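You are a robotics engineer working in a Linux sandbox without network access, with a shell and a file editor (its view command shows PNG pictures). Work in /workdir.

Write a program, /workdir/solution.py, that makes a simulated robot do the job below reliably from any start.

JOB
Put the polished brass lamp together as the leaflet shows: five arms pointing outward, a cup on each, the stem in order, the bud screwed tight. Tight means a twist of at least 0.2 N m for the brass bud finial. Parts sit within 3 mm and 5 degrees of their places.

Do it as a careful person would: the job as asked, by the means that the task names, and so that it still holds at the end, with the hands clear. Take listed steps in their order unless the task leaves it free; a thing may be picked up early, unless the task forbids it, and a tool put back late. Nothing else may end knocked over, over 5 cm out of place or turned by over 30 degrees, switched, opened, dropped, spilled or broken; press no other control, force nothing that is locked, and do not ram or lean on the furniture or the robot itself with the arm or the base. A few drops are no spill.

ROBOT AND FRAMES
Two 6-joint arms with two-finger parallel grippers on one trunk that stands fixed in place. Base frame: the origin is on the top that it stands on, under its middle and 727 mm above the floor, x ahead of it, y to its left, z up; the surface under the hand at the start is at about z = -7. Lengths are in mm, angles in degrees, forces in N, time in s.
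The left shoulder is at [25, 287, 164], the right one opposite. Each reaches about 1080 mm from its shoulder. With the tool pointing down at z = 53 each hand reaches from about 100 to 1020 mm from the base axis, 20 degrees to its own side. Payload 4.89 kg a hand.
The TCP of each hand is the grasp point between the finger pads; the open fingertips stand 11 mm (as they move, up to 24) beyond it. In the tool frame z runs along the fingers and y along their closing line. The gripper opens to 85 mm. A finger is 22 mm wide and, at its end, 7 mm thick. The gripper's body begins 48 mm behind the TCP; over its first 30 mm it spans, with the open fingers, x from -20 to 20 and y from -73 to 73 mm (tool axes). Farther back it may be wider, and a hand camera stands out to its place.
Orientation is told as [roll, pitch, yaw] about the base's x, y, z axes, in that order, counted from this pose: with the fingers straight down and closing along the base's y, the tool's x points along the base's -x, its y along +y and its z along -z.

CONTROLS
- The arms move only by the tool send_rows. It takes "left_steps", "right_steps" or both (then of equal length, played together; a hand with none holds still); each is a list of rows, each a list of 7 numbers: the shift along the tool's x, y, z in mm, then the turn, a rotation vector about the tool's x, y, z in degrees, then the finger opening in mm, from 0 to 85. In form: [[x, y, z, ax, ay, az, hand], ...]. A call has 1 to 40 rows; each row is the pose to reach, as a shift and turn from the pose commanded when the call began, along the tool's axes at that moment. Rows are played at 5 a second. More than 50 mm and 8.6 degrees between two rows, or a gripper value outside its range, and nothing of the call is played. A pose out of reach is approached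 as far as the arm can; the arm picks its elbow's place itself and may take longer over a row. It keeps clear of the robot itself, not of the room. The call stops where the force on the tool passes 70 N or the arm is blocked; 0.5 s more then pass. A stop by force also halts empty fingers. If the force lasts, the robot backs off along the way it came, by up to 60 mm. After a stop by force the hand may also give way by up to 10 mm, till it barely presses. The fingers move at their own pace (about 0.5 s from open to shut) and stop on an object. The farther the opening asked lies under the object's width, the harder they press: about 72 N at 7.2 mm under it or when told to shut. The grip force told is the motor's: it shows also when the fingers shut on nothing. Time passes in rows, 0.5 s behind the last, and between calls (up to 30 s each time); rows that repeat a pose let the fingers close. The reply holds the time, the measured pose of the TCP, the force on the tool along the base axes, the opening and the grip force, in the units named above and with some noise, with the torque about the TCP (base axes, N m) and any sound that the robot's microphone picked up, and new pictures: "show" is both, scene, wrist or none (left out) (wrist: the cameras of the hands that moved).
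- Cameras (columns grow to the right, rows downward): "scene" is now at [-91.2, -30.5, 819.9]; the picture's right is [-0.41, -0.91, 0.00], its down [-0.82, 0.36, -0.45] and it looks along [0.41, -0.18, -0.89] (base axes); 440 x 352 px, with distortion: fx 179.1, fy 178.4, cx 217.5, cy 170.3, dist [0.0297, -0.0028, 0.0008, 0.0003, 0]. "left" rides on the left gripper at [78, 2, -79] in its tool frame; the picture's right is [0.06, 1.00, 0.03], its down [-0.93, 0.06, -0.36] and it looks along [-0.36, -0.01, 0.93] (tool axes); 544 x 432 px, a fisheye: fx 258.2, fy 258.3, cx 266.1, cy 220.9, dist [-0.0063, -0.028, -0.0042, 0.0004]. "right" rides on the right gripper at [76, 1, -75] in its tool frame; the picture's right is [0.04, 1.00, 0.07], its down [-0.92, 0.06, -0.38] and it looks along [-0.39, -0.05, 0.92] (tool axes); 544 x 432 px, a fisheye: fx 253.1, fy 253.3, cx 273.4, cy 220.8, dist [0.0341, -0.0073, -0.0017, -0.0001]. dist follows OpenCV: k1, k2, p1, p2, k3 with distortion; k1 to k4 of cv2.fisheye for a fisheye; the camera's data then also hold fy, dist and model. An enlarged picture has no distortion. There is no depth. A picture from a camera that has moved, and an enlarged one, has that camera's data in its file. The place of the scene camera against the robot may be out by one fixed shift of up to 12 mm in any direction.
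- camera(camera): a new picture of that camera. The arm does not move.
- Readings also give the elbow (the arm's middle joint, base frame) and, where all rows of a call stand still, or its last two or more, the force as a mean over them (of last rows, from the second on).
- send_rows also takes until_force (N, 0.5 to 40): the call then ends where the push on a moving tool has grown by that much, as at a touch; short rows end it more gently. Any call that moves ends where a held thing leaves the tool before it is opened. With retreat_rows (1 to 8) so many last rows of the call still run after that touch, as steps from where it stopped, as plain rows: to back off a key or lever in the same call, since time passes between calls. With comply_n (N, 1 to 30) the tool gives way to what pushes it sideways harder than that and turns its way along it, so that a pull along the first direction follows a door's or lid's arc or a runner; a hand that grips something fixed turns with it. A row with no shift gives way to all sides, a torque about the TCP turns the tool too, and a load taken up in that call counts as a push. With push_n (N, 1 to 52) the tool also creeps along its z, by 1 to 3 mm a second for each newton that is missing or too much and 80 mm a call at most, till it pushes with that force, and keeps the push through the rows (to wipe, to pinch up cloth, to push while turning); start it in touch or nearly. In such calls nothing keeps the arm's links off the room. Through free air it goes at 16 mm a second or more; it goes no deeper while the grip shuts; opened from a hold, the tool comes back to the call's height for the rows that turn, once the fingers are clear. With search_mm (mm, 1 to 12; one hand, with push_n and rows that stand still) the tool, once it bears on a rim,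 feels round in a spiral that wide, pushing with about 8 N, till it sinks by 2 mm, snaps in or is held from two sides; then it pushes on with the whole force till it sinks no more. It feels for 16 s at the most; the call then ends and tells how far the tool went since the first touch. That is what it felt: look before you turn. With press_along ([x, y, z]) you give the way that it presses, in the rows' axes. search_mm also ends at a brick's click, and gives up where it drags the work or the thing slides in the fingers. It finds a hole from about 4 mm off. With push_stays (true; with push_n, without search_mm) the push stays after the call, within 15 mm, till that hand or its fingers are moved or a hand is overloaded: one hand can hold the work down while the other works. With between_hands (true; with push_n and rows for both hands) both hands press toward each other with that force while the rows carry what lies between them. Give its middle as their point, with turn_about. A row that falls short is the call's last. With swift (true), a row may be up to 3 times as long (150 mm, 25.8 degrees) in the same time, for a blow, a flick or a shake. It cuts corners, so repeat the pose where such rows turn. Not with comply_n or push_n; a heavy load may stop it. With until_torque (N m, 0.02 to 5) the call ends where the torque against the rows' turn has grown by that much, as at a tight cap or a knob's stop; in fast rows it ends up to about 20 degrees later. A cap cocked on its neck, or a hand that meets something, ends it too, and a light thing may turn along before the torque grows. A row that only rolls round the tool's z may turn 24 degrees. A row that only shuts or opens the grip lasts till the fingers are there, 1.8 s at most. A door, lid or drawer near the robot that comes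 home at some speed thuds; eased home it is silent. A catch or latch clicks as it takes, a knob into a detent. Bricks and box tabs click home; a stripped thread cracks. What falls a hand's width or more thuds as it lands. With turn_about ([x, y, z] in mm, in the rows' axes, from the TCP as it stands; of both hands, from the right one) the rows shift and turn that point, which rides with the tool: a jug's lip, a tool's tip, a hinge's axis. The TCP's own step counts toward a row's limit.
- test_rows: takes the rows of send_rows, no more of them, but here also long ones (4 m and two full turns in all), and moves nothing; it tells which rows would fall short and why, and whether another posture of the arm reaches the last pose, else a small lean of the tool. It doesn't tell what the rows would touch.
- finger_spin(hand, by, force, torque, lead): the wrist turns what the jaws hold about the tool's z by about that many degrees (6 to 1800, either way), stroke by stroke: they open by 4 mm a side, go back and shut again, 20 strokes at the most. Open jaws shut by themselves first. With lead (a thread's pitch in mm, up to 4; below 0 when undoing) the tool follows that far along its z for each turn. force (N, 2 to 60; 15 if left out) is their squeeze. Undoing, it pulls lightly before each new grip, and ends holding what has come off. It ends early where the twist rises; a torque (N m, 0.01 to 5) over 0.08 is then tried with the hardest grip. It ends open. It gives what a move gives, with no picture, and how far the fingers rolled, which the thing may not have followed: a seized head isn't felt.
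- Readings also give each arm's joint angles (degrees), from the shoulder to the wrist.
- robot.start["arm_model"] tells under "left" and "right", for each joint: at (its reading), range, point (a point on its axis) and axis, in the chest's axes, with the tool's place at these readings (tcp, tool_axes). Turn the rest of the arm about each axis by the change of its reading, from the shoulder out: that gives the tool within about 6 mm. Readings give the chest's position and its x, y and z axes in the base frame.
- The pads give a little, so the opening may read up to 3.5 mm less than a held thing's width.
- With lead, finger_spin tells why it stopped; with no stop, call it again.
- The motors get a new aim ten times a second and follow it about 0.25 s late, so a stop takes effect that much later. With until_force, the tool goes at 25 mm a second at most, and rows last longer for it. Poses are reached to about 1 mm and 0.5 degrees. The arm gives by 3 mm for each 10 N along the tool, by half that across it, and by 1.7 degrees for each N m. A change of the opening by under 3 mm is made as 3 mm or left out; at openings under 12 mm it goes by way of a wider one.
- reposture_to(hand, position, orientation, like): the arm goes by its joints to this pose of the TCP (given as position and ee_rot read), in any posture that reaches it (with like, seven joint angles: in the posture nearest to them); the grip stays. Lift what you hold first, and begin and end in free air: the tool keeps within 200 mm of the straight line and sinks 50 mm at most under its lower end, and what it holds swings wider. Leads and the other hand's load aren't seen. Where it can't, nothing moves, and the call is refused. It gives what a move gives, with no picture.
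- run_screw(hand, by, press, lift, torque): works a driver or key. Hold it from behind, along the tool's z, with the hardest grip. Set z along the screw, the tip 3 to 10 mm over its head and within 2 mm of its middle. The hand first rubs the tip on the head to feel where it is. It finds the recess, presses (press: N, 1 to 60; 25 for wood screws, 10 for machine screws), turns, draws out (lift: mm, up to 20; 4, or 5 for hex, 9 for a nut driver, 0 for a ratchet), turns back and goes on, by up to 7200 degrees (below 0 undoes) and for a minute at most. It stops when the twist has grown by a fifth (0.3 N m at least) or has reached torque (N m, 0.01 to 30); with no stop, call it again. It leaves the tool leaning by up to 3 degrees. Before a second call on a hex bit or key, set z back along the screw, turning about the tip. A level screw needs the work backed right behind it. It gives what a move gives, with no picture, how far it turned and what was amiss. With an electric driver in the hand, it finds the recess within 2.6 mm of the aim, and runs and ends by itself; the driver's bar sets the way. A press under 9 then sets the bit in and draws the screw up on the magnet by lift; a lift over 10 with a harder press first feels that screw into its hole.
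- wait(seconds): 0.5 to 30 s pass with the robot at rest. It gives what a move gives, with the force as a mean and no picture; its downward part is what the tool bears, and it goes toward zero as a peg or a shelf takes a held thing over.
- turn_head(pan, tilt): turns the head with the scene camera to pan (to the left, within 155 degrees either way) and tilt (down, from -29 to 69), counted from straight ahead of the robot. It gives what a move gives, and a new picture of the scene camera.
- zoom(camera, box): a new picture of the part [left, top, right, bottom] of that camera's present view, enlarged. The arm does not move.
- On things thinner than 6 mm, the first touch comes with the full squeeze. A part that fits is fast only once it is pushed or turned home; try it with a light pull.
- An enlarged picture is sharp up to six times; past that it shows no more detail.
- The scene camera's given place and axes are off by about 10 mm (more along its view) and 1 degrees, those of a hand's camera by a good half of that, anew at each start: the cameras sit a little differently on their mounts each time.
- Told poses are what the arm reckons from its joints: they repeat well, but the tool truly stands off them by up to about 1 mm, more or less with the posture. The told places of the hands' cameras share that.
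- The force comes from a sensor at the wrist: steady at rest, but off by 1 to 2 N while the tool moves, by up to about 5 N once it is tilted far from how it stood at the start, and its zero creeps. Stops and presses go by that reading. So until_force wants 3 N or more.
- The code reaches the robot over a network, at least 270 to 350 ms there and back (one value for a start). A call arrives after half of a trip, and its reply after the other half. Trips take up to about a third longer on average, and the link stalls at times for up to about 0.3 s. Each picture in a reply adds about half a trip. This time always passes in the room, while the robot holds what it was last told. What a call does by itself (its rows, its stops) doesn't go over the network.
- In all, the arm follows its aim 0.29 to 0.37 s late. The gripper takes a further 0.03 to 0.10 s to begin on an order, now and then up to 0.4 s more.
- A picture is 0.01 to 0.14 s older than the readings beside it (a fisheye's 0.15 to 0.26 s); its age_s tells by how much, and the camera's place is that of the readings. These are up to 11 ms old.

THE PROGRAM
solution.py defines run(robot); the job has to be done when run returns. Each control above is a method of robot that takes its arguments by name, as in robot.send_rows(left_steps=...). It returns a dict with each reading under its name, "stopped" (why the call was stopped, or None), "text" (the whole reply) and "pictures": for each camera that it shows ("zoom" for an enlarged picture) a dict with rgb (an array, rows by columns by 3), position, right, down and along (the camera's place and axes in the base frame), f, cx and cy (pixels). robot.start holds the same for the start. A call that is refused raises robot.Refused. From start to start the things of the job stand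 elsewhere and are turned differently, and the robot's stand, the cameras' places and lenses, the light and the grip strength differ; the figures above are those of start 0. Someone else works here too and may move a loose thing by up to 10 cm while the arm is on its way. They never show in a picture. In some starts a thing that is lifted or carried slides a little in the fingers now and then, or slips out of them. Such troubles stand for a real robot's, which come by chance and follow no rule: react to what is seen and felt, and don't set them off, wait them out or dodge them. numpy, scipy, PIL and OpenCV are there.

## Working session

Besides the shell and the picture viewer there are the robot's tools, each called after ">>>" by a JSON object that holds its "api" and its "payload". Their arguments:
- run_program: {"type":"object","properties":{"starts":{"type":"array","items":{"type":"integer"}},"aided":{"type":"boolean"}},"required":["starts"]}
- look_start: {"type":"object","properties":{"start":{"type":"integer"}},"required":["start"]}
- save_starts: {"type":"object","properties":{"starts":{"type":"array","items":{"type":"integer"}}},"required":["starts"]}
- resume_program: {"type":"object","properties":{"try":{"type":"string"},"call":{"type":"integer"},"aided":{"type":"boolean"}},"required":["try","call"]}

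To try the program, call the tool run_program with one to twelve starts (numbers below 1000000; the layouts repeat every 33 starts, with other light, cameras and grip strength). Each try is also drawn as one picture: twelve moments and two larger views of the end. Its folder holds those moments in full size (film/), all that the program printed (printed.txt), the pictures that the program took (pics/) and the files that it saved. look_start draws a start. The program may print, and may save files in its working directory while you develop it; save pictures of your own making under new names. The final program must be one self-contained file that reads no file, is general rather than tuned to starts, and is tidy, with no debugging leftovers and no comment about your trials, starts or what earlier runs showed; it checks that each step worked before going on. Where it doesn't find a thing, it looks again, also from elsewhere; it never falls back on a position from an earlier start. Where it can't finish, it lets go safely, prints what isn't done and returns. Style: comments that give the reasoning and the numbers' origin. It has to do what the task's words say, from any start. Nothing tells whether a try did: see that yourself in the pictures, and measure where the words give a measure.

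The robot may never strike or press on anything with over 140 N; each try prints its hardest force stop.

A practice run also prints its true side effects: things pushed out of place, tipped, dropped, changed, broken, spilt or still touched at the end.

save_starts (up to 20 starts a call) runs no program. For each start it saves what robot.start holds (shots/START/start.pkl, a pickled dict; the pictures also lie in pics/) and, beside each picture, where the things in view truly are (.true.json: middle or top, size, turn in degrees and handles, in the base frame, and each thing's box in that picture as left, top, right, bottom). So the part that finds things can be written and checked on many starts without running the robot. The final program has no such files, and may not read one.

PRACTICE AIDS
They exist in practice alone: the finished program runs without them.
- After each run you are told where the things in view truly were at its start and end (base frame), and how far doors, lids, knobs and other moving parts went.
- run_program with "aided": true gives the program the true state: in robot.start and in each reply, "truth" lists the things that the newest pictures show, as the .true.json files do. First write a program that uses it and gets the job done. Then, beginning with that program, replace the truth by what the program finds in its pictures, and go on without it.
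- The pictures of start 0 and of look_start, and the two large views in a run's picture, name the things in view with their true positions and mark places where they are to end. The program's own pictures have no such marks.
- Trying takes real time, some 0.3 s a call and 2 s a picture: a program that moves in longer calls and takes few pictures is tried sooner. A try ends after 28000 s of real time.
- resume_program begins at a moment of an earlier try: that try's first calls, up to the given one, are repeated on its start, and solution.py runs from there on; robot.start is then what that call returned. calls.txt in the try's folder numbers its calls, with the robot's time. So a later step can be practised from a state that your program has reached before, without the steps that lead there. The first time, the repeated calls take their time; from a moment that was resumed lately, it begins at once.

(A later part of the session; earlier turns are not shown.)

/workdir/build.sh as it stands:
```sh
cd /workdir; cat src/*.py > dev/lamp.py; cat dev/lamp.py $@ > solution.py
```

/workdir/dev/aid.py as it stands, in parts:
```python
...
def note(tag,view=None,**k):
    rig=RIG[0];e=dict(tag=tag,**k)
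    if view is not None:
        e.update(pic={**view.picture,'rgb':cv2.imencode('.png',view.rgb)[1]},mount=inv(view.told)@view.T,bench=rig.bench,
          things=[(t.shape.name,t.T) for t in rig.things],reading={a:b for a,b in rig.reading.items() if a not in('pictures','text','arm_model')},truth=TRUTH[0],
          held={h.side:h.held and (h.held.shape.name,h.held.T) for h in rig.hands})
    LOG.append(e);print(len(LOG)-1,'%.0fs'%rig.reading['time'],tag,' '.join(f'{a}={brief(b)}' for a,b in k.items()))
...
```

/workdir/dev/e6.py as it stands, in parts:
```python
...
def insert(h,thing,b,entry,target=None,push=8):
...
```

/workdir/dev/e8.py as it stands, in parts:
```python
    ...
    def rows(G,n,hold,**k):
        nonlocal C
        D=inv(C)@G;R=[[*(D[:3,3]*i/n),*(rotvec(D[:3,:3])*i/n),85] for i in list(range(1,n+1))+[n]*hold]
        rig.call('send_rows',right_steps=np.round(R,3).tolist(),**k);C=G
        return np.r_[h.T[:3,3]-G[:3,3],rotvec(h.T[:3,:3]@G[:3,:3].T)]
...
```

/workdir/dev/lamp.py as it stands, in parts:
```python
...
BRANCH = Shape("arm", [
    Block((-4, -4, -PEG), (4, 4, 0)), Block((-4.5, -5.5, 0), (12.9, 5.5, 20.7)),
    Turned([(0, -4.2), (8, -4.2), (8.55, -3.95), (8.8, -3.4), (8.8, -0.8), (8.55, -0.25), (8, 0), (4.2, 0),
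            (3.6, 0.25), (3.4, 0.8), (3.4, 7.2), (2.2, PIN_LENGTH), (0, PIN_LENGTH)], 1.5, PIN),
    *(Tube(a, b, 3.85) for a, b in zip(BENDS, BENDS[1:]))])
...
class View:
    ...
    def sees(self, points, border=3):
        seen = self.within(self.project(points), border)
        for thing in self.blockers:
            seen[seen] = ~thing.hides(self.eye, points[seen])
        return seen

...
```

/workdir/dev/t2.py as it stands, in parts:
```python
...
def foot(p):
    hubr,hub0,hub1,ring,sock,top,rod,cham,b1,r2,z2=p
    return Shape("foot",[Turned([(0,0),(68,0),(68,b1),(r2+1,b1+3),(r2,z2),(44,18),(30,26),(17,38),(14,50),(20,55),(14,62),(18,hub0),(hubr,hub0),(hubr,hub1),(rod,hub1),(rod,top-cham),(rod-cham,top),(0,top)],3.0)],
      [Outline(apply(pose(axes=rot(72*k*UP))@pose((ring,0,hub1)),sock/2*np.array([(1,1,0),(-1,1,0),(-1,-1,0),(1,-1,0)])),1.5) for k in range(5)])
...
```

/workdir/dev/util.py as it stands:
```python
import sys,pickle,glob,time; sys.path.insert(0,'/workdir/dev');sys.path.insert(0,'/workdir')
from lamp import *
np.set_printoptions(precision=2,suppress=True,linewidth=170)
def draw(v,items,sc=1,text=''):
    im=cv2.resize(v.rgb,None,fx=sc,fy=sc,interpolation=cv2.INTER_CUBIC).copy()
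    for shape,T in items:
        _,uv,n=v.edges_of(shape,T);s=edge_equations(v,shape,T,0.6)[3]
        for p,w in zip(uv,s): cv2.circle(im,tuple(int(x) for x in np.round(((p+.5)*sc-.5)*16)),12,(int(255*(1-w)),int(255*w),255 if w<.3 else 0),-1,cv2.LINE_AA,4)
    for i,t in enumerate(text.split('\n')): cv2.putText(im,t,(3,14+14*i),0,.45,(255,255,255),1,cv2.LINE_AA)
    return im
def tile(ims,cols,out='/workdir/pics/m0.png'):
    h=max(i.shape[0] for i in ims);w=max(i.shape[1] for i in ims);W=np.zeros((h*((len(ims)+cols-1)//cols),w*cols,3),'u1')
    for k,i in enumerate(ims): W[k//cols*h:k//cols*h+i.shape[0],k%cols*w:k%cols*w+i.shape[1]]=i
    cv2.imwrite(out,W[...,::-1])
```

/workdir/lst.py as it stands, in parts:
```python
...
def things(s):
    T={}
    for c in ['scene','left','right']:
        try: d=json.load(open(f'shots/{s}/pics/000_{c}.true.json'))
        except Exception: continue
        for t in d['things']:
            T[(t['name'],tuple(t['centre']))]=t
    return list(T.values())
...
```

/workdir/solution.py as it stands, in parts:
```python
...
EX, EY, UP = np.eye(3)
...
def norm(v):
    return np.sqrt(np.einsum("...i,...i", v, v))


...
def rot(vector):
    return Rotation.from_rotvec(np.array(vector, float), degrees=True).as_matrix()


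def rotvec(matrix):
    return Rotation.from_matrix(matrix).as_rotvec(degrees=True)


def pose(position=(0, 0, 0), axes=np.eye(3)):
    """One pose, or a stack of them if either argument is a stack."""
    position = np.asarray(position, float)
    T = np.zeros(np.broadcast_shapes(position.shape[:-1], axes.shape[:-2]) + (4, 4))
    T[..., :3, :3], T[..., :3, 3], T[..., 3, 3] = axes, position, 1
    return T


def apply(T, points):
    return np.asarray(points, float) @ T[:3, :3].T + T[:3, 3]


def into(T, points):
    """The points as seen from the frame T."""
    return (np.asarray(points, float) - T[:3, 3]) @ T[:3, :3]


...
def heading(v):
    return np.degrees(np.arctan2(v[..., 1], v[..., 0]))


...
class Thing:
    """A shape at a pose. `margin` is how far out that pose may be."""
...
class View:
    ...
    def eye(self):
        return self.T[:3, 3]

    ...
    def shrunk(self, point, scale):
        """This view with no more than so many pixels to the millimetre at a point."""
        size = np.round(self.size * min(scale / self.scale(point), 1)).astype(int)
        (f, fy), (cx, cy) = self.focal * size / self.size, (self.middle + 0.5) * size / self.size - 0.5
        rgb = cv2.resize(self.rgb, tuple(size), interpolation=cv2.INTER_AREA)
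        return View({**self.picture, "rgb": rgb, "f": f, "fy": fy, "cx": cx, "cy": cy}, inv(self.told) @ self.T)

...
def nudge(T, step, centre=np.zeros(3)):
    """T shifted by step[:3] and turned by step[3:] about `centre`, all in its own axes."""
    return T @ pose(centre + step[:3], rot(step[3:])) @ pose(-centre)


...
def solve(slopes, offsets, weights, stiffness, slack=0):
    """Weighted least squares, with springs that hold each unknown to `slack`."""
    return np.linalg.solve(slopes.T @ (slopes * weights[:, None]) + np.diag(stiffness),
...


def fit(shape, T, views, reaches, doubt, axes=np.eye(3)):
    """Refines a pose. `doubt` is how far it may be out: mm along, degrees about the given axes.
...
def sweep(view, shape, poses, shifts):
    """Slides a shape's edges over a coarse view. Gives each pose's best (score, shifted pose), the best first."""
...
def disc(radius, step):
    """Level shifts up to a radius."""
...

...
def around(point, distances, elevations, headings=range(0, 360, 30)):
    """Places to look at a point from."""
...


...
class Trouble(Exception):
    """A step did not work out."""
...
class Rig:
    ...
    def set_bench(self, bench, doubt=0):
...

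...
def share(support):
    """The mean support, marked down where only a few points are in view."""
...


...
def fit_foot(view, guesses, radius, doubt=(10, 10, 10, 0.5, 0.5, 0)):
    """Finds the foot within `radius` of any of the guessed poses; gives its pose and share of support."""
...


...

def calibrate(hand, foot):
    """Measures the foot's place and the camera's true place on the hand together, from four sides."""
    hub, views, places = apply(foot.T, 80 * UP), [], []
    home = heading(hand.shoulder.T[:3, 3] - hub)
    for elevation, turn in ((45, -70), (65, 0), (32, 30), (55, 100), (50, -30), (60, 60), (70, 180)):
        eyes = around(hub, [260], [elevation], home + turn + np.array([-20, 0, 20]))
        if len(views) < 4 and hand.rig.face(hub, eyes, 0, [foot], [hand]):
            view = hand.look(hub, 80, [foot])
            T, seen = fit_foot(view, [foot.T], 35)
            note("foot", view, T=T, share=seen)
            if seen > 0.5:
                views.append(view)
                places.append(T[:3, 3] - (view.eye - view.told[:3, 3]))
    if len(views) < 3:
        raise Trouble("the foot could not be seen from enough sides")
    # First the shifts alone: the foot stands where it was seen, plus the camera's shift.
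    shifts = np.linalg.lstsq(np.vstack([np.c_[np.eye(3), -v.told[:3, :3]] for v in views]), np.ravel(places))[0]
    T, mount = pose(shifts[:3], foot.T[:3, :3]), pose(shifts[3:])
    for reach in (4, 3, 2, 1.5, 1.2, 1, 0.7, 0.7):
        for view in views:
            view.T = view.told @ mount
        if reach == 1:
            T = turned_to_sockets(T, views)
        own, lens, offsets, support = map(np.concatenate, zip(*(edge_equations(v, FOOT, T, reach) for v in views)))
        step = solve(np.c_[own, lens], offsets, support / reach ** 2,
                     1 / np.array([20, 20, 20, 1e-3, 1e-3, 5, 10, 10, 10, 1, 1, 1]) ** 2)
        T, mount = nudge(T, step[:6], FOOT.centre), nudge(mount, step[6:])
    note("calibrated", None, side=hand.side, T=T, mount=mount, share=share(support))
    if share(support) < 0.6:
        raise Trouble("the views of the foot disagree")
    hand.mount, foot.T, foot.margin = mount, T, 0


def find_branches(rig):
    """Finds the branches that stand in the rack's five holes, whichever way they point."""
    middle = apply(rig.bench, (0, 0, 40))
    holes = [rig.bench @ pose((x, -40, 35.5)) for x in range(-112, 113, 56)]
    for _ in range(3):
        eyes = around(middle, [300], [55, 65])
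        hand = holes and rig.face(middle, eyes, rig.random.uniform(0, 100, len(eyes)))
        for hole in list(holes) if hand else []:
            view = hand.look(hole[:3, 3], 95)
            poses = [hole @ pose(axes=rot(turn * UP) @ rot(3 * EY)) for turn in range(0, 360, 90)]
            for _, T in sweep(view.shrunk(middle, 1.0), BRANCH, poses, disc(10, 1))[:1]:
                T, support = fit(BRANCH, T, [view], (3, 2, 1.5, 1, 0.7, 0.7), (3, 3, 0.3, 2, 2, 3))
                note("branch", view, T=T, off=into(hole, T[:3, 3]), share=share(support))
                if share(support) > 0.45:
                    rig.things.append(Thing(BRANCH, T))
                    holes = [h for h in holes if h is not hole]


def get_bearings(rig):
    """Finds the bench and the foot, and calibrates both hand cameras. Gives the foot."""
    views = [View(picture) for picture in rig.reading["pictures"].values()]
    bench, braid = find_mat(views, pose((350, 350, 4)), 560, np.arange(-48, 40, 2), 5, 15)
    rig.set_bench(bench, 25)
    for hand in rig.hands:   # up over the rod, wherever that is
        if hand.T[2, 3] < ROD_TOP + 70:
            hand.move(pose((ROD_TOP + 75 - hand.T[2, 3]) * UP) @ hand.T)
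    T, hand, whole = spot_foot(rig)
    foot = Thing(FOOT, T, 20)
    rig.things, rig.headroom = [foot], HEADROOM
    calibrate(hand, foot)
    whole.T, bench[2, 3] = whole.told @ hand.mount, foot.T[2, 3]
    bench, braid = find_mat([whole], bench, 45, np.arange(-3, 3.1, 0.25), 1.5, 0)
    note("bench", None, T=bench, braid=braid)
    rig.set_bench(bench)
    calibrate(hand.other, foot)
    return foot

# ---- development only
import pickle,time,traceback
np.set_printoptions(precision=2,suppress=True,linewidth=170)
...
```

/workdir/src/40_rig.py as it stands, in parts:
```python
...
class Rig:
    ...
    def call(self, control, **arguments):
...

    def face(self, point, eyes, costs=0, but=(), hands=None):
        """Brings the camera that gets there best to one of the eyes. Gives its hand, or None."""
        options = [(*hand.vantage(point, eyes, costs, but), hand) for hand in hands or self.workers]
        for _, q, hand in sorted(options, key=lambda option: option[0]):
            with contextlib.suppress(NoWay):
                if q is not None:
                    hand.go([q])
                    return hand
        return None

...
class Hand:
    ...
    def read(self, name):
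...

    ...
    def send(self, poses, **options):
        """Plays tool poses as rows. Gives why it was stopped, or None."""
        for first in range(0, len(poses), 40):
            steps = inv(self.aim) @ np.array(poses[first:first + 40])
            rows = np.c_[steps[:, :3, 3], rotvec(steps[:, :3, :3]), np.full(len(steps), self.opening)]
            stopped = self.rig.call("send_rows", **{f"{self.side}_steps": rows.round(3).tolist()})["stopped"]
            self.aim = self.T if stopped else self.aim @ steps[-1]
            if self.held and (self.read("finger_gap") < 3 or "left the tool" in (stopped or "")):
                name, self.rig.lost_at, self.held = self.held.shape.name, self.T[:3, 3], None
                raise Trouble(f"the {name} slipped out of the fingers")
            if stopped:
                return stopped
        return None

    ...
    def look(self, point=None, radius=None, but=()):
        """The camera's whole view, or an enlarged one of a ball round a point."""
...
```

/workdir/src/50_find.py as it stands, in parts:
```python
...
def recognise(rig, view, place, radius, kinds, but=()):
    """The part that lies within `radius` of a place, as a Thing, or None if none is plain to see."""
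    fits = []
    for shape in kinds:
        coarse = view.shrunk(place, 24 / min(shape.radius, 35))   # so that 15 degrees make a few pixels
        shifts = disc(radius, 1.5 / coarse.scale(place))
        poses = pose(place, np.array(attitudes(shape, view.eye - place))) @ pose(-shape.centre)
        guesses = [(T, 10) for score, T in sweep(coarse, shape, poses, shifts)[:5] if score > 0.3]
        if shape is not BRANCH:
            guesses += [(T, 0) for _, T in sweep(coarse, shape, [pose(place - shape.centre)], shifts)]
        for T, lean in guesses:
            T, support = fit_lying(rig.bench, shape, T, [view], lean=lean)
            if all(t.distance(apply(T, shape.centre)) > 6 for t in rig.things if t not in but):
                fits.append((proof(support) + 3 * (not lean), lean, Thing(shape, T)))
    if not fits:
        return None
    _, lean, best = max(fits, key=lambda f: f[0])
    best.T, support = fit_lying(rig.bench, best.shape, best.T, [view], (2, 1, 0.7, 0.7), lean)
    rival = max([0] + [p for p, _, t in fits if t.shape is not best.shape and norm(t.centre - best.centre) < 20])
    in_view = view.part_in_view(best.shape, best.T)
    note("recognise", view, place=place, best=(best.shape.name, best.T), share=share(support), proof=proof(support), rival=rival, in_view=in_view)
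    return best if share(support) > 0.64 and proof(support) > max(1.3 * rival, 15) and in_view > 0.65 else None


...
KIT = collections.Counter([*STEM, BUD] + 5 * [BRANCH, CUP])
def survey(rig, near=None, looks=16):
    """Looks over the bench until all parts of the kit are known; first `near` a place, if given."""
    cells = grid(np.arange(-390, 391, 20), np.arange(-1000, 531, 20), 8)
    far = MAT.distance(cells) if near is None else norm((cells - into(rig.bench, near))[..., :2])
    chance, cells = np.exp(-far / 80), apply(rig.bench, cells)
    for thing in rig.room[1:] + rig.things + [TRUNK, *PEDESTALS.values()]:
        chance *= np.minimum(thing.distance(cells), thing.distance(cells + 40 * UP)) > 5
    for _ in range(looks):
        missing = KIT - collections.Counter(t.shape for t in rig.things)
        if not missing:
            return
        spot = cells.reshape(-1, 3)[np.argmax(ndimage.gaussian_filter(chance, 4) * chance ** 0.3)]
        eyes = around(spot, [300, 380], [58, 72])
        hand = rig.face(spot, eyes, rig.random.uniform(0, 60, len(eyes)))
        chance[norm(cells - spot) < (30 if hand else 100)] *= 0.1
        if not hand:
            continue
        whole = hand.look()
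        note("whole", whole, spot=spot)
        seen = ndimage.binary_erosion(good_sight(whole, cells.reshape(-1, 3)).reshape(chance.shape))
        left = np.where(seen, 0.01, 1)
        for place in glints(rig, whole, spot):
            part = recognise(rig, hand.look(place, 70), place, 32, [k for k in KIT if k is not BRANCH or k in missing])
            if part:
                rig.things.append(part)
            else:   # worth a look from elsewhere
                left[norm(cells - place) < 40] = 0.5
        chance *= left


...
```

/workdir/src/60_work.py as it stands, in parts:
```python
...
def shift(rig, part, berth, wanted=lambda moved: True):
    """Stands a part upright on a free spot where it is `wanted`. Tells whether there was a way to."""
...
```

```bash
cd /workdir && cat src/60_work.py; cat dev/aid.py dev/e9.py dev/logs.py dev/mock.py
```

```text
# ----------------------------------------------------------------------------
# Handling the parts.
# ----------------------------------------------------------------------------

# Where a part is held: a `point` on its axis where it is `width` wide, `inset` mm from the fingertips.
# A pitch leans the hand off the part's axis, with the camera high if positive. `pitches` are those
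# that keep the palm off the rod and the fingers off the parts below, the best first.
Grip = collections.namedtuple("Grip", "point width inset pitches")
GRIPS = {BRANCH: Grip((4.4, 0, 13), 12, 8.5, (-22, -30, -16, -40, 50)),
         BELL: Grip((0, 0, 8.5), 40, 5.5, (-38, -44, 58)),
         BALL: Grip((0, 0, 14), 38, 8, (-38, -44, 58)),
         COLUMN: Grip((0, 0, 48), 30, 8.5, (0, -20, 20, -40, 45, -50)),
         BOWL: Grip((0, 0, 26), 20, 9, (0, -15, 15)),
         COLLAR: Grip((0, 0, 10), 32, 7, (0, -15, 15, -30, 30)),
         BUD: Grip((0, 0, 33), 30, 10, (0,)),
         CUP: Grip((0, 0, 22), 40, 8.5, (0, -15, 15, -30, 30, -45, 45))}
ANY_PITCH = (0, -15, 15, -30, 30, -45, 45, -55, 55)
FINE = (3, 2, 1.5, 1, 1, 0.7, 0.7)   # mm; how far each round of a fit looks for edges

# Where to try next if a part stands flat on a rim. Chamfers catch from about 1.2 mm off.
PECKS = [radius * rot(turn * UP) @ EX for radius, count in ((1.6, 6), (3.2, 10))
         for turn in np.linspace(0, 360, count, endpoint=False)]

Plan = collections.namedtuple("Plan", "cost hand part take")


def grasps(shape, T, pitch):
    """Tool poses that hold a part with this pitch, from all sides that it may be held from."""
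    grip = GRIPS[shape]
    turns = [180 * (pitch < 0)] if shape is BRANCH else heading(T[2]) + np.arange(0, 360, 15)
    axes = T[:3, :3] @ rot(np.outer(turns, UP)) @ rot(pitch * EY) @ DOWN
    # Leaning pads take the part near their lower corner, which keeps that corner off the ground.
    across = np.clip(-2 * axes[:, 2, 0], -1, 1) * (11 - grip.inset)
    return pose(apply(T, grip.point), axes) @ pose(-np.outer(across, EX) - (fingertip(grip.width) - grip.inset) * UP)


def way_to_take(hand, part, pitch, berth):
    """The best Way to pick a part up with this pitch, or None."""
    shape, ends = part.shape, [part.T]
    if shape in TWO_ENDED:
        ends.append(nudge(part.T, np.r_[0, 0, 0, 180 * EX], shape.centre))
    pairs = [(tool, Thing(shape, inv(tool) @ T)) for T in ends for tool in grasps(shape, T, pitch)]
    poses = np.array([tool for tool, _ in pairs])
    costs = 200 * np.abs(poses[:, 2, 1]) + 3 * np.maximum(angle(poses[:, :3, 2], -UP) - 45, 0)   # level jaws are best
    return hand.way_to(poses, costs, GRIPS[shape].width + 12, [load for _, load in pairs], 40, berth, part)


def way_to_put(hand, load, goal, rise):
    """The best Way to bring a load to a pose, turned anyhow about the vertical unless it is a branch, or None."""
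    turns = [0] if load.shape is BRANCH else np.arange(0, 360, 12)
    poses = pose(goal[:3, 3], rot(np.outer(turns, UP)) @ goal[:3, :3]) @ inv(load.T)
    return hand.way_to(poses, 0, GRIPS[load.shape].width + 9, [load] * len(poses), rise, 0.3)


def plan_move(rig, parts, goal, rise, pitches, berth):
    """The best Plan for a hand to pick up one of the parts so that it can bring it to the goal, or None."""
    best = None
    for (rank, pitch), hand in itertools.product(enumerate(pitches), rig.workers):
        if best and best.cost < 150 + 100 * rank:   # good enough
            if hand is rig.workers[0]:
                break
        takes = [(take, part) for part in parts if (take := way_to_take(hand, part, pitch, berth))]
        if takes:
            take, part = min(takes, key=lambda pair: pair[0].cost)
            with rig.without(part):
                put = way_to_put(hand, take.load, goal, rise)
            if put and (not best or take.cost + put.cost + 10 * rank < best.cost):
                best = Plan(take.cost + put.cost + 10 * rank, hand, part, take)
    return best


def look_again(hand, part):
    """Measures a loose part anew. Tells whether it still lies as was thought; forgets it if it is gone."""
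    rig, shape, before = hand.rig, part.shape, apply(part.T, part.shape.skin)
    for attempt in range(3):
        if attempt:
            eyes = around(part.centre, [240], [50, 65])
            hand = rig.face(part.centre, eyes, rig.random.uniform(0, 150, len(eyes)), [part])
            if not hand:
                break
        view = hand.look(part.centre, shape.radius + 25, [part])
        if shape is BRANCH:
            T, support = fit(shape, part.T, [view], FINE, (2, 2, 0.1, 2, 2, 2))
        else:
            T, support = fit_lying(rig.bench, shape, part.T, [view], lean=5 * (1 < angle(part.axis, UP) < 179))
        note("again", view, best=(shape.name, T), moved=apply(T, shape.centre) - part.centre, share=share(support), in_view=view.part_in_view(shape, T))
        if share(support) > (0.45 if shape is BRANCH else 0.62):
            part.T = T
            return not attempt and norm(apply(T, shape.skin) - before).max() < 4
        if view.part_in_view(shape, part.T) > 0.7 and attempt:
            break
    rig.things.remove(part)
    rig.lost_at = part.centre
    raise Trouble(f"the {shape.name} is no longer where it was seen")


def pick(plan):
    """Picks a part up and lifts it clear."""
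    _, hand, part, take = plan
    rig, shape, out = hand.rig, part.shape, unit(take.out)
    note("pick", None, side=hand.side, part=shape.name, T=take.T, out=take.out, cost=plan.cost)
    grasp = inv(part.T) @ take.T
    hand.opening = take.opening
    hand.go(take.q)
    if not look_again(hand, part):
        if norm((part.T @ grasp - take.T)[:3, 3]) > 4 or angle((part.T @ grasp)[:3, 2], take.T[:3, 2]) > 6:
            raise Trouble(f"the {shape.name} lies otherwise than was thought")
        hand.go(take.q)
    tool = part.T @ grasp
    hand.move(pose(35 * out) @ tool)
    if hand.feel(hand.straight(tool, 5), 7) > 2.5:
        raise Trouble(f"the fingers met something over the {shape.name}")
    load = Thing(shape, inv(hand.T) @ tool @ take.load.T)
    gap = hand.grip(0)
    note("gripped", None, gap=gap, F=hand.read("ft_force"))
    if abs(gap - GRIPS[shape].width) > 3:
        hand.grip(take.opening)
        raise Trouble(f"the fingers shut to {gap:.0f} mm, which is not the {shape.name}'s width")
    rig.things.remove(part)
    hand.held = load
    hand.move(pose(22 * out) @ hand.aim, 8)
    hand.move(pose(take.out) @ tool)


def measure_held(hand):
    """Measures how the part sits in the fingers. Gives how far that is from what was thought, in mm."""
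    held, tool = hand.held, hand.T
    shape, thought = held.shape, tool @ held.T
    view = hand.look(apply(thought, shape.centre), shape.radius + 8, [held])
    doubt = (1, 0.5, 1, 1, 3, 1)   # the pads leave it free only along them, and about the closing line
    T, support = fit(shape, thought, [view], FINE[1:], doubt, tool[:3, :3])
    note("held", view, best=(shape.name, T), moved=(apply(T, shape.centre) - apply(thought, shape.centre)) @ tool[:3, :3], turn=rotvec(T[:3, :3] @ thought[:3, :3].T) @ tool[:3, :3], share=share(support), gap=hand.read("finger_gap"))
    before, held.T = apply(held.T, shape.skin), inv(tool) @ T
    return norm(apply(held.T, shape.skin) - before).max()


def bring(hand, goal, rise):
    """Carries the held part to over a goal, and measures it there. Gives the Way down."""
    for _ in range(3):
        put = way_to_put(hand, hand.held, goal, rise)
        if not put:
            raise NoWay(f"the {hand.held.shape.name} cannot be put there as it is held")
        hand.go(put.q)
        if measure_held(hand) < 2.5:
            return put
    raise Trouble(f"the {hand.held.shape.name} keeps sliding in the fingers")


def tool_for(hand, goal):
    """The tool pose, near the present one, that has the held part at the goal."""
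    now = hand.aim @ hand.held.T
    if hand.held.shape is not BRANCH:
        goal = pose(goal[:3, 3], axes_along(goal[:3, 2], now[:3, 0]))
    return goal @ inv(hand.held.T)


def let_go(hand, put):
    """Opens the fingers and lifts them clear. Gives the part as it was left."""
    part, hand.held = Thing(hand.held.shape, hand.T @ hand.held.T), None
    hand.rig.things.append(part)
    hand.grip(put.opening)
    hand.move(pose(put.out) @ hand.aim, 20)
    return part


def set_down(hand, goal):
    """Stands the held part on the bench."""
    put = bring(hand, goal, 40)
    tool = tool_for(hand, goal)
    hand.move(pose(20 * UP) @ tool)
    if hand.feel(hand.straight(pose(-1.5 * UP) @ tool, 3), 5) > 5:
        raise Trouble(f"the {hand.held.shape.name} met something over the bench")
    let_go(hand, put).T = pose(goal[:3, 3])


def free_spots(rig):
    """Yields poses on the bench with room all round, the roomiest and handiest first."""
    plan = grid(np.arange(-110, 291, 20), np.arange(-760, 301, 20)).reshape(-1, 3)
    plan = plan[np.abs(box_distance(plan[:, :2], MAT.low[:2], MAT.high[:2])) >= 40]
    spots = apply(rig.bench, plan)
    spots[:, 2] -= height_over_ground(rig.bench, spots)
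    room = np.min([t.distance(spots + z * UP) for t in rig.room[1:] + rig.things + [TRUNK] for z in (15, 100)], 0)
    stretch = np.abs([norm(spots - hand.shoulder.T[:3, 3]) - 560 for hand in rig.workers])
    costs = 3 * np.maximum(110 - room, 0) + 0.3 * stretch.mean(0) + rig.random.uniform(0, rig.whim, len(spots))
    costs[room < 55] = np.inf
    for _ in range(10):
        if np.isfinite(costs).any():
            spot = spots[costs.argmin()]
            costs[norm(spots - spot) < 80] = np.inf
            yield pose(spot)


def shift(rig, part, berth, wanted=lambda moved: True):
    """Stands a part upright on a free spot where it is `wanted`. Tells whether there was a way to."""
    if not any(way_to_take(hand, part, pitch, berth) for pitch in ANY_PITCH for hand in rig.workers):
        return False
    with rig.without(part):
        spots = list(free_spots(rig))
    for spot in spots:
        plan = plan_move(rig, [part], spot, 40, ANY_PITCH, berth)
        with rig.without(part):
            good = plan and wanted(Thing(part.shape, spot))
        if good:
            pick(plan)
            set_down(plan.hand, spot)
            return True
    return False


def fetch(lamp, shape, goal, rise):
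    """Gets a part of this shape into a hand, held so that it can go to the goal. Gives that hand.

    A part that cannot be taken so where it lies is first stood on a free spot;
    if it cannot be taken at all, its neighbours are.
    """
    rig = lamp.rig
    for berth in (3, 3, 3, 3, 1, 1, 1):
        def direct(*parts):
            return plan_move(rig, parts, goal, rise, GRIPS[shape].pitches, berth)

        if not lamp.loose(shape):
            survey(rig, rig.lost_at)
        parts = lamp.loose(shape)
        if not parts:
            raise Trouble(f"no loose {shape.name} can be found")
        if plan := direct(*parts):
            pick(plan)
            return plan.hand
        if not any(shift(rig, part, berth, direct) for part in parts):
            neighbours = sorted(lamp.loose(*STEM, BUD, CUP), key=lambda t: t.distance(parts[0].centre))
            any(shift(rig, t, berth) for t in neighbours if t not in parts and t.distance(parts[0].centre) < 70)
    raise Trouble(f"the {shape.name} cannot be got at")


def lower_onto(hand, seat, entry):
    """Lowers the held part to its seat; its guide (socket, rod or pin) begins `entry` mm higher.

    Where it meets the rim, it is lifted and tried a little aside: sliding it
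    about on the rim would drag the lamp, which moves at about 5 N.
    """
    home, up, offset, pecks = tool_for(hand, seat), seat[:3, 2], np.zeros(3), iter(PECKS)

    def over(height):
        return pose(offset + height * up) @ home

    height = entry + 4
    hand.move(over(height), 20)
    free = hand.read("ft_force")
    for _ in range(len(PECKS)):
        inside = over(max(height - 9, 0))
        height = hand.feel(hand.straight(inside, 1.5) + hand.straight(over(-1.5), 4, inside), 6) - 1.5
        push = (hand.read("ft_force") - free) * (1, 1, 0)
        note("peck", None, height=height, entry=entry, offset=offset, F=hand.read("ft_force") - free, at=(hand.T - over(height))[:2, 3])
        if height < 2.5:
            return
        if norm(push) > 0.8:   # a chamfer or the guide's flank shows the way
            offset = offset + 0.6 * unit(push)
        elif height > entry - 3:
            offset = next(pecks)
        height += 2.5
        hand.move(pose(2.5 * up) @ hand.aim)
        hand.move(over(height))
    raise Trouble(f"the {hand.held.shape.name} does not go down to its seat")


# ----------------------------------------------------------------------------
# The lamp.
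# ----------------------------------------------------------------------------

SAG = 1.2        # degrees that a branch droops, by the play of its peg
BELL_DROP = 22   # mm; the branches keep the fingers from going lower, so the bell slides the rest
THREAD = 6.8     # mm that the bud stands over its seat before it is turned
LEAD = 1.25      # mm a turn: an M8 thread
TIGHT = 0.35     # N m: well over the 0.2 asked for


class Lamp:
    """The foot and the parts that are on it, in the order that they were put on."""

    STEPS = 5 * [BRANCH] + [*STEM, BUD] + 5 * [CUP]   # as the leaflet numbers them

    def __init__(self, rig, foot):
        self.rig, self.foot, self.parts = rig, foot, []

    def loose(self, *shapes):
        return [t for t in self.rig.things if t.shape in shapes and t not in self.parts]

    def seat(self, step):
        """The pose of a step's part when it is home, and how far above that its guide begins."""
        shape = self.STEPS[step]
        if shape is BRANCH:
            return self.foot.T @ pose(axes=rot(72 * step * UP)) @ pose((SOCKET_RING, 0, HUB_TOP)), PEG
        if shape is CUP:
            return self.parts[step - self.STEPS.index(CUP)].T @ pose(PIN), PIN_LENGTH
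        height = HUB_TOP + sum(below.height for below in self.STEPS[5:step])
        return self.foot.T @ pose(height * UP), ROD_TOP - height

    def measure(self, hand, step):
        """Measures the place for a step's part from where the hand is."""
        foot = self.foot
        if self.STEPS[step] is CUP:
            branch = self.parts[step - self.STEPS.index(CUP)]
            view = hand.look(apply(branch.T, PIN - 15 * EX), 40, [branch])
            T, support = fit(BRANCH, branch.T, [view], FINE, (1.5, 1.5, 0.2, 1, 1, 2))
            note("pin", view, best=("arm", T), moved=apply(T, PIN) - apply(branch.T, PIN), share=share(support), n=len(support))
            branch.T = T
            return
        view = hand.look(apply(foot.T, 80 * UP), 80, [foot])
        T, support = fit(FOOT, foot.T, [view], FINE, (2, 2, 0.1, 0, 0, 2 * (step < 5)))
        note("lamp", view, best=("foot", T), moved=(T - foot.T)[:3, 3], share=share(support), n=len(support))
        if share(support) > 0.55:
            change = T @ inv(foot.T)
            for thing in [foot] + self.parts:
                thing.T = change @ thing.T

    def screw(self, hand):
        hand.held, part = None, Thing(BUD, hand.T @ hand.held.T)
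        for _ in range(5):
            reply = self.rig.call("finger_spin", hand=hand.side, by=1800, force=15, torque=TIGHT, lead=LEAD)
            note("spin", None, z=hand.T[2, 3], text=[l for l in reply["text"].split("\n") if "rolled" in l or "strokes" in l])
            if reply["stopped"]:
                break
        hand.aim = hand.T
        hand.held = Thing(BUD, inv(hand.T) @ pose(-THREAD * UP) @ part.T)

    def put_on(self, hand, step):
        shape, (seat, entry) = self.STEPS[step], self.seat(step)
        short = {BELL: BELL_DROP, BUD: THREAD}.get(shape, 0)
        goal, rise = seat @ pose(short * UP), entry - short + 28
        hand = hand or fetch(self, shape, goal, rise)
        put = bring(hand, goal, rise)
        self.measure(hand, step)
        seat = self.seat(step)[0]
        lower_onto(hand, seat @ pose(short * UP), entry - short)
        if shape is BUD:
            self.screw(hand)
        part = let_go(hand, put)
        part.T = seat @ pose(axes=rot(SAG * (shape is BRANCH) * EY))
        view = hand.look(part.centre, shape.radius + 15, [part])
        T, support = fit(shape, part.T, [view], FINE, (0.5, 0.5, 1, 2, 2, 2))
        note("placed", view, best=(shape.name, T), moved=(T - part.T)[:3, 3], share=share(support), n=len(support))
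        self.parts.append(part)

    def build(self):
        for step in range(len(self.STEPS)):
            for attempt in range(6):
                self.rig.whim = 60 * attempt
                try:
                    self.put_on(next((hand for hand in self.rig.hands if hand.held), None), step)
                    break
                except Trouble as trouble:
                    print(f"Step {step + 1}: {trouble}.")
                    for hand in self.rig.hands:
                        withdraw(hand)
            else:
                raise Trouble(f"the {self.STEPS[step].name} could not be put on")


def withdraw(hand):
    """Lifts a hand straight up until it is in free air, if it isn't."""
    lifts = np.arange(0, 240, 10)
    q = joints_for(hand.side, pose(np.outer(lifts, UP)) @ hand.aim)
    q = q[:np.argmax(np.r_[np.isnan(q[:, 0]), True])]
    if len(q) and (lift := lifts[np.argmax(hand.leeway(q, hand.obstacles(), hand.opening, hand.held) > BERTH / 2)]):
        with contextlib.suppress(Trouble):
            hand.feel(hand.straight(pose(lift * UP) @ hand.aim, 5), 10)

# ---- development only
import pickle,time,traceback
np.set_printoptions(precision=2,suppress=True,linewidth=170)
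import builtins
OUT=[]
def print(*a,**k):
    if not OUT: OUT.append(open('notes.txt','w'))
    builtins.print(*a,**k,file=OUT[0],flush=True)
LOG=[];RIG=[None]
KIND={'branch lamp foot':FOOT,'brass lamp arm':BRANCH,'small oil cup':CUP,'brass bell piece':BELL,'brass ball piece':BALL,'brass column':COLUMN,'large oil bowl':BOWL,'brass collar':COLLAR,'brass bud finial':BUD}
def from_truth(rig,truth):
    if isinstance(truth,dict): truth=truth['things']
    C=np.array([a['centre'] for a in truth if 'arm' in a['name']]);d=C[-1]-C[0]
    z0=[t for t in truth if 'foot' in t['name']][0]['foot_top_z'][0]
    rig.set_bench(pose([*C.mean(0)[:2],z0],rot(heading(d)*UP)))
    for t in truth:
        s=KIND.get(t['name'])
        if s is None: continue
        R=rot((t['yaw']-18*(s is FOOT))*UP)
        if s is BRANCH: R=rig.bench[:3,:3]@rot(90*UP)@rot(t['tilt']*EY)
        rig.things.append(Thing(s,pose(t['centre'],R)@pose(-s.centre),0 if t['tilt']<6 else 15))
def brief(v):
    if isinstance(v,tuple): return ' '.join(map(brief,v))
    if isinstance(v,np.ndarray) and v.shape==(4,4): return '[%.1f %.1f %.1f t%.1f h%.1f]'%(*v[:3,3],angle(v[:3,2],UP),heading(v[:,0]))
    if isinstance(v,np.ndarray): return '['+' '.join('%.2f'%x for x in v.ravel())+']'
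    if isinstance(v,(float,np.floating)): return '%.3g'%v
    return str(v)
def note(tag,view=None,**k):
    rig=RIG[0];e=dict(tag=tag,**k)
    if view is not None:
        e.update(pic={**view.picture,'rgb':cv2.imencode('.png',view.rgb)[1]},mount=inv(view.told)@view.T,bench=rig.bench,
          things=[(t.shape.name,t.T) for t in rig.things],reading={a:b for a,b in rig.reading.items() if a not in('pictures','text','arm_model')},truth=TRUTH[0],
          held={h.side:h.held and (h.held.shape.name,h.held.T) for h in rig.hands})
    LOG.append(e);print(len(LOG)-1,'%.0fs'%rig.reading['time'],tag,' '.join(f'{a}={brief(b)}' for a,b in k.items()))
TRUTH=[None];_call=Rig.call;_init=Rig.__init__
def call(self,control,**a):
    r=_call(self,control,**a)
    if r.get('pictures'): TRUTH[0]=r.get('truth')
    if r.get('stopped'): print('   STOP',control,r['stopped'])
    for l in r.get('text','').split('\n'):
        if 'sound' in l or 'heard' in l: print('   ',l)
    return r
def init(self,robot): RIG[0]=self;_init(self,robot)
Rig.call=call;Rig.__init__=init
def save(): pickle.dump(LOG,open('log.pkl','wb'))
def say(h,tag=''):
    r=h.rig.reading
    print(tag,'t',r['time'],h.T[:3,3],h.read('ee_rot'),'F',h.read('ft_force'),'M',h.read('wrist_torque'),'gap',h.read('finger_gap'),h.read('finger_force'),'|',r['stopped'],[l for l in r['text'].split('\n') if not l.startswith(('left_','right_','chest','head','time','stopped'))])
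def run(robot):
    rig=Rig(robot);t0=time.time()
    try:
        foot=get_bearings(rig);find_branches(rig);survey(rig)
        for t in rig.things: note('final',None,name=t.shape.name,T=t.T,c=t.centre)
        Lamp(rig,foot).build();print('DONE')
    except Exception: print(traceback.format_exc())
    print('real',time.time()-t0,'cpu',time.process_time())
    save()
from util import *
import lamp
SH={s.name:s for s in (FOOT,BRANCH,CUP,BELL,BALL,COLUMN,BOWL,COLLAR,BUD)}
KIND={'branch lamp foot':FOOT,'brass lamp arm':BRANCH,'small oil cup':CUP,'brass bell piece':BELL,'brass ball piece':BALL,'brass column':COLUMN,'large oil bowl':BOWL,'brass collar':COLLAR,'brass bud finial':BUD}
NOTES=[]
lamp.note=lambda tag,view=None,**k:NOTES.append(dict(tag=tag,**k))
def load(run): return pickle.load(open(glob.glob(f'/workdir/runs/{run}/log.pkl')[0],'rb'))
class FakeRig:
    def __init__(s,e):
        s.reading=e['reading'];s.bench=e['bench'];s.room=furniture(s.bench);s.things=[Thing(SH[n],T) for n,T in e['things'] if n in SH];s.hands=[]
        for side in HANDS:
            h=Hand.__new__(Hand);h.rig,h.side=s,side;hd=e['held'][side];h.held=hd and Thing(SH[hd[0]],hd[1]);h.opening=float(h.read('finger_gap'));s.hands.append(h)
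        s.hands[0].other,s.hands[1].other=s.hands[::-1]
def scene(e,but=lambda t:False):
    rig=FakeRig(e);pic={**e['pic'],'rgb':cv2.imdecode(e['pic']['rgb'],1)}
    h=min(rig.hands,key=lambda h:norm(h.T[:3,3]-pic['position']))
    B=[t for t in rig.things+rig.room[1:3] if not but(t)]+[h.fingers(),h.body(count=4),h.other.body(),TRUNK,*PEDESTALS.values()]
    return rig,h,View(pic,e['mount'],B)
def truths(e):
    t=e['truth'] or []
    return [x for x in (t['things'] if isinstance(t,dict) else t) if x['name'] in KIND]
import sys,pickle,copy;sys.path.insert(0,'/workdir')
import numpy as np
import solution as S
from lst import things
from scipy.spatial.transform import Rotation
class Mock:
    class Refused(Exception): pass
    def __init__(s,n):
        s.start=pickle.load(open(f'/workdir/shots/{n}/start.pkl','rb'));s.start['truth']=things(n);s.r=dict(s.start)
    def T(s,h): return S.pose(s.r[h+'_position'],Rotation.from_euler('xyz',s.r[h+'_ee_rot'],degrees=True).as_matrix()@S.DOWN)
    def send_rows(s,**k):
        s.r=dict(s.r)
        for h in S.HANDS:
            rows=k.get(h+'_steps')
            if not rows: continue
            T0=s.T(h);P=T0;assert len(rows)<=40
            for r in rows:
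                T=T0@S.pose(r[:3],S.rot(r[3:6]));D=S.inv(P)@T;P=T
                assert S.norm(D[:3,3])<=50 and S.norm(S.rotvec(D[:3,:3]))<=8.6,(D,)
            q=S.joints_for(h,T)
            if not np.isnan(q[0]): s.r[h+'_joint angles']=np.insert(q,2,0)
            s.r[h+'_position']=T[:3,3];s.r[h+'_ee_rot']=Rotation.from_matrix(T[:3,:3]@S.DOWN).as_euler('xyz',degrees=True);s.r[h+'_finger_gap']=rows[-1][6]
            s.r['time']=round(s.r['time']+.2*len(rows)+.85,1)
        return s.r
    def zoom(s,camera,box): return {'pictures':{'zoom':s.start['pictures'][camera]}}
    def camera(s,camera): return {'pictures':{camera:s.start['pictures'][camera]}}
if __name__=='__main__':
    import os;os.chdir('/tmp') if 0 else None
    for n in sys.argv[1:]: S.run(Mock(int(n)))
```

```bash
cd /workdir && python3 - <<'E'
import re
def sub(f,a,b,n=1):
    s=open(f).read(); assert s.count(a)>=1,(f,a); open(f,'w').write(s.replace(a,b) if n==0 else s.replace(a,b,n))
sub('src/40_rig.py','''            stopped = self.rig.call("send_rows", **{f"{self.side}_steps": rows.round(3).tolist()})["stopped"]''',
'''            stopped = self.rig.call("send_rows", **{f"{self.side}_steps": rows.round(3).tolist()}, **options)["stopped"]''')
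sub('src/40_rig.py','''    def face(self,''','''    @contextlib.contextmanager
    def without(self, part):
        """For planning what comes after a part has been picked up."""
        things, self.things = self.things, [t for t in self.things if t is not part]
        try:
            yield
        finally:
            self.things = things

    def face(self,''')
sub('src/50_find.py','max(1.3 * rival, 15)','max(1.3 * rival, 20)')
sub('src/50_find.py','''            part = recognise(rig, hand.look(place, 70), place, 32, [k for k in KIT if k is not BRANCH or k in missing])
            if part:''','''            kinds = [shape for shape in KIT if shape is not BRANCH or shape in missing]
            if whole.sees(place[None]).all() and (part := recognise(rig, hand.look(place, 70), place, 32, kinds)):''')
E
cat > dev/ed.py <<'E'
def sub(f,a,b):
    f='/workdir/src/'+{'0':'00_head','1':'10_shapes','2':'20_vision','3':'30_body','4':'40_rig','5':'50_find','6':'60_work','7':'70_lamp'}[str(f)]+'.py'
    s=open(f).read(); assert s.count(a)==1,(f,a,s.count(a)); open(f,'w').write(s.replace(a,b))
def between(f,a,b,new):
    """replace from the start of a up to (not including) b"""
    f='/workdir/src/'+{'0':'00_head','1':'10_shapes','2':'20_vision','3':'30_body','4':'40_rig','5':'50_find','6':'60_work','7':'70_lamp'}[str(f)]+'.py'
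    s=open(f).read(); assert s.count(a)==1,(f,a,s.count(a)); i=s.index(a); j=s.index(b,i+1) if b else len(s); open(f,'w').write(s[:i]+new+s[j:])
E
cat dev/util.py; ls runs | tail -20; grep -h branch runs/013_start*/notes.txt | head -50
```

```text
import sys,pickle,glob,time; sys.path.insert(0,'/workdir/dev');sys.path.insert(0,'/workdir')
from lamp import *
np.set_printoptions(precision=2,suppress=True,linewidth=170)
def draw(v,items,sc=1,text=''):
    im=cv2.resize(v.rgb,None,fx=sc,fy=sc,interpolation=cv2.INTER_CUBIC).copy()
    for shape,T in items:
        _,uv,n=v.edges_of(shape,T);s=edge_equations(v,shape,T,0.6)[3]
        for p,w in zip(uv,s): cv2.circle(im,tuple(int(x) for x in np.round(((p+.5)*sc-.5)*16)),12,(int(255*(1-w)),int(255*w),255 if w<.3 else 0),-1,cv2.LINE_AA,4)
    for i,t in enumerate(text.split('\n')): cv2.putText(im,t,(3,14+14*i),0,.45,(255,255,255),1,cv2.LINE_AA)
    return im
def tile(ims,cols,out='/workdir/pics/m0.png'):
    h=max(i.shape[0] for i in ims);w=max(i.shape[1] for i in ims);W=np.zeros((h*((len(ims)+cols-1)//cols),w*cols,3),'u1')
    for k,i in enumerate(ims): W[k//cols*h:k//cols*h+i.shape[0],k%cols*w:k%cols*w+i.shape[1]]=i
    cv2.imwrite(out,W[...,::-1])
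007_start11
007_start22
007_start40
007_start59
007_start6
008_start2
009_start2
010_start2
011_start2
012_start16
012_start6
013_start11
013_start127
013_start14
013_start16
013_start20
013_start219
013_start30
013_start6
014_start3
12 62s branch T=[213.4 191.4 38.9 t2.1 h91.3] off=[2.04 -0.43 -0.57] share=0.629
13 62s branch T=[269.3 192.7 38.9 t2.1 h91.3] off=[1.99 -0.10 -0.59] share=0.596
14 62s branch T=[325.4 193.9 38.7 t1.9 h91.2] off=[2.10 0.11 -0.73] share=0.571
15 62s branch T=[381.2 195.1 39.6 t3.3 h91.0] off=[1.90 0.34 0.16] share=0.532
16 62s branch T=[438.0 196.1 38.6 t1.9 h91.5] off=[2.75 0.36 -0.88] share=0.557
12 51s branch T=[225.5 23.3 40.6 t1.9 h98.1] off=[1.26 -2.91 -0.61] share=0.613
13 51s branch T=[280.8 31.3 40.9 t2.5 h97.8] off=[1.11 -2.70 -0.32] share=0.564
14 51s branch T=[336.3 38.9 40.7 t2.3 h97.6] off=[1.11 -2.94 -0.51] share=0.455
15 51s branch T=[392.0 46.6 40.8 t2.3 h97.6] off=[1.40 -3.02 -0.46] share=0.422
16 51s branch T=[447.9 53.9 40.2 t1.8 h98.0] off=[1.75 -3.59 -1.03] share=0.462
17 57s branch T=[392.0 46.4 40.4 t1.7 h98.0] off=[1.34 -3.25 -0.89] share=0.584
12 52s branch T=[178.5 46.4 39.6 t4.0 h102.6] off=[1.41 -0.28 0.67] share=0.612
13 52s branch T=[233.2 58.7 39.4 t3.7 h102.6] off=[1.44 0.13 0.44] share=0.509
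14 52s branch T=[287.6 70.9 39.3 t3.6 h102.5] off=[1.25 0.50 0.30] share=0.486
15 52s branch T=[342.3 83.0 39.4 t3.7 h102.5] off=[1.27 0.68 0.40] share=0.583
16 52s branch T=[397.4 95.4 39.4 t3.9 h102.7] off=[1.65 1.12 0.48] share=0.602
12 56s branch T=[216.9 155.3 39.9 t1.9 h88.7] off=[0.60 1.07 -0.76] share=0.624
13 56s branch T=[272.9 154.0 39.7 t1.7 h88.6] off=[0.60 1.47 -0.95] share=0.575
14 56s branch T=[329.2 152.6 39.6 t1.5 h88.6] off=[0.90 1.80 -1.01] share=0.499
15 56s branch T=[385.3 151.0 40.1 t2.3 h88.5] off=[1.07 1.99 -0.59] share=0.538
16 56s branch T=[441.9 149.4 39.7 t1.9 h88.8] off=[1.67 2.05 -0.94] share=0.505
12 64s branch T=[164.0 137.0 43.2 t3.1 h96.1] off=[1.79 0.34 -0.02] share=0.682
13 64s branch T=[219.7 143.1 43.3 t3.4 h96.3] off=[1.82 0.56 0.07] share=0.629
14 64s branch T=[275.6 148.6 42.9 t2.9 h96.2] off=[1.97 0.27 -0.24] share=0.671
15 64s branch T=[331.1 154.8 42.8 t2.8 h96.2] off=[1.89 0.61 -0.39] share=0.708
16 64s branch T=[386.5 160.5 43.3 t3.4 h95.5] off=[1.54 0.44 0.07] share=0.692
12 57s branch T=[185.7 29.9 35.1 t1.8 h96.5] off=[0.56 2.87 -0.69] share=0.654
13 57s branch T=[240.9 36.6 35.8 t3.1 h98.0] off=[0.13 3.98 0.02] share=0.67
14 57s branch T=[296.7 42.8 35.1 t1.9 h96.3] off=[0.24 4.57 -0.73] share=0.554
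15 57s branch T=[352.6 49.0 35.2 t2.1 h96.4] off=[0.56 5.14 -0.61] share=0.548
16 57s branch T=[408.4 55.0 35.2 t2.2 h96.5] off=[0.66 5.50 -0.65] share=0.554
```

```bash
cd /workdir && python3 - <<'E'
import sys; sys.path.insert(0,'dev')
from ed import *
between(5,'def calibrate(hand, foot):','    for reach in (4, 3, 2, 1.5, 1.2','''def calibrate(hand, foot):
    """Measures the foot's place and the camera's true place on the hand together, from four sides.

    Once the foot's place is known, it is kept, and two sides will do for the other hand.
    """
    hub, views, places, known = apply(foot.T, 80 * UP), [], [], not foot.margin
    home = heading(hand.shoulder.T[:3, 3] - hub)
    for elevation, turn in ((45, -70), (65, 0), (32, 30), (55, 100), (50, -30), (60, 60), (70, 180), (40, -120)):
        eyes = around(hub, [260, 340, 420], [elevation], home + turn + np.array([-20, 0, 20]))
        if len(views) < 4 and hand.rig.face(hub, eyes, 3 * norm(eyes - hub), [foot], [hand]):
            view = hand.look(hub, 80, [foot])
            T, seen = fit_foot(view, [foot.T], 35)
            note("foot", view, T=T, share=seen)
            if seen > 0.5:
                views.append(view)
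                places.append(T[:3, 3] - (view.eye - view.told[:3, 3]))
    if len(views) < 3 - known:
        raise Trouble("the foot could not be seen from enough sides")
    # First the shifts alone: the foot stands where it was seen, plus the camera's shift.
    doubt = np.array(3 * [0.5 if known else 50] + [1e-3, 1e-3, 5] + [10, 10, 10, 1, 1, 1])
    shifts = solve(np.vstack([np.c_[np.eye(3), -v.told[:3, :3]] for v in views]), np.ravel(places - foot.T[:3, 3]),
                   np.ones(3 * len(views)), 1 / np.r_[doubt[:3], doubt[6:9]] ** 2)
    T, mount = pose(shifts[:3]) @ foot.T, pose(shifts[3:])
''')
between(5,'''        step = solve(np.c_[own, lens], offsets''','''        T, mount = nudge(T''','''        gone = np.r_[(T - foot.T)[:3, 3] @ T[:3, :3], 0, 0, 0, mount[:3, 3], rotvec(mount[:3, :3])]
        step = solve(np.c_[own, lens], offsets, support / reach ** 2, 1 / doubt ** 2, -gone)
''')
between(5,'def find_branches(rig):','def get_bearings','''def find_branches(rig):
    """Finds the branches that stand in the rack's five holes, whichever way they point.

    They tell the rack's place better than the mat does, so the bench is moved to suit them.
    """
    middle, offsets = apply(rig.bench, (0, 0, 40)), []
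    holes = [rig.bench @ pose((x, -40, 35.2)) for x in range(-112, 113, 56)]
    for _ in range(4):
        eyes = around(middle, [300], [55, 65])
        hand = holes and rig.face(middle, eyes, rig.random.uniform(0, 100, len(eyes)))
        for hole in list(holes) if hand else []:
            view = hand.look(hole[:3, 3], 95)
            poses = [hole @ pose(axes=rot(turn * UP) @ rot(3 * EY)) for turn in range(0, 360, 90)]
            for _, T in sweep(view.shrunk(middle, 1.0), BRANCH, poses, disc(10, 1))[:1]:
                T, support = fit(BRANCH, T, [view], (3, 2, 1.5, 1, 0.7, 0.7), (3, 3, 0.3, 2, 2, 3))
                note("branch", view, T=T, off=into(hole, T[:3, 3]), share=share(support))
                if share(support) > 0.42:
                    rig.things.append(Thing(BRANCH, T))
                    offsets.append((T - hole)[:3, 3] * (1, 1, 0))
                    holes = [h for h in holes if h is not hole]
    if offsets:
        rig.set_bench(pose(np.median(offsets, 0)) @ rig.bench)


''')
sub(5,'''    calibrate(hand.other, foot)
    return foot''','''    try:
        calibrate(hand.other, foot)
    except Trouble:
        rig.workers = [hand]
    return foot''')
E
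sh build.sh dev/aid.py dev/e9.py && python3 -m pyflakes solution.py 2>/dev/null | head; python3 -c "import solution"
```

```text
(no output)
```

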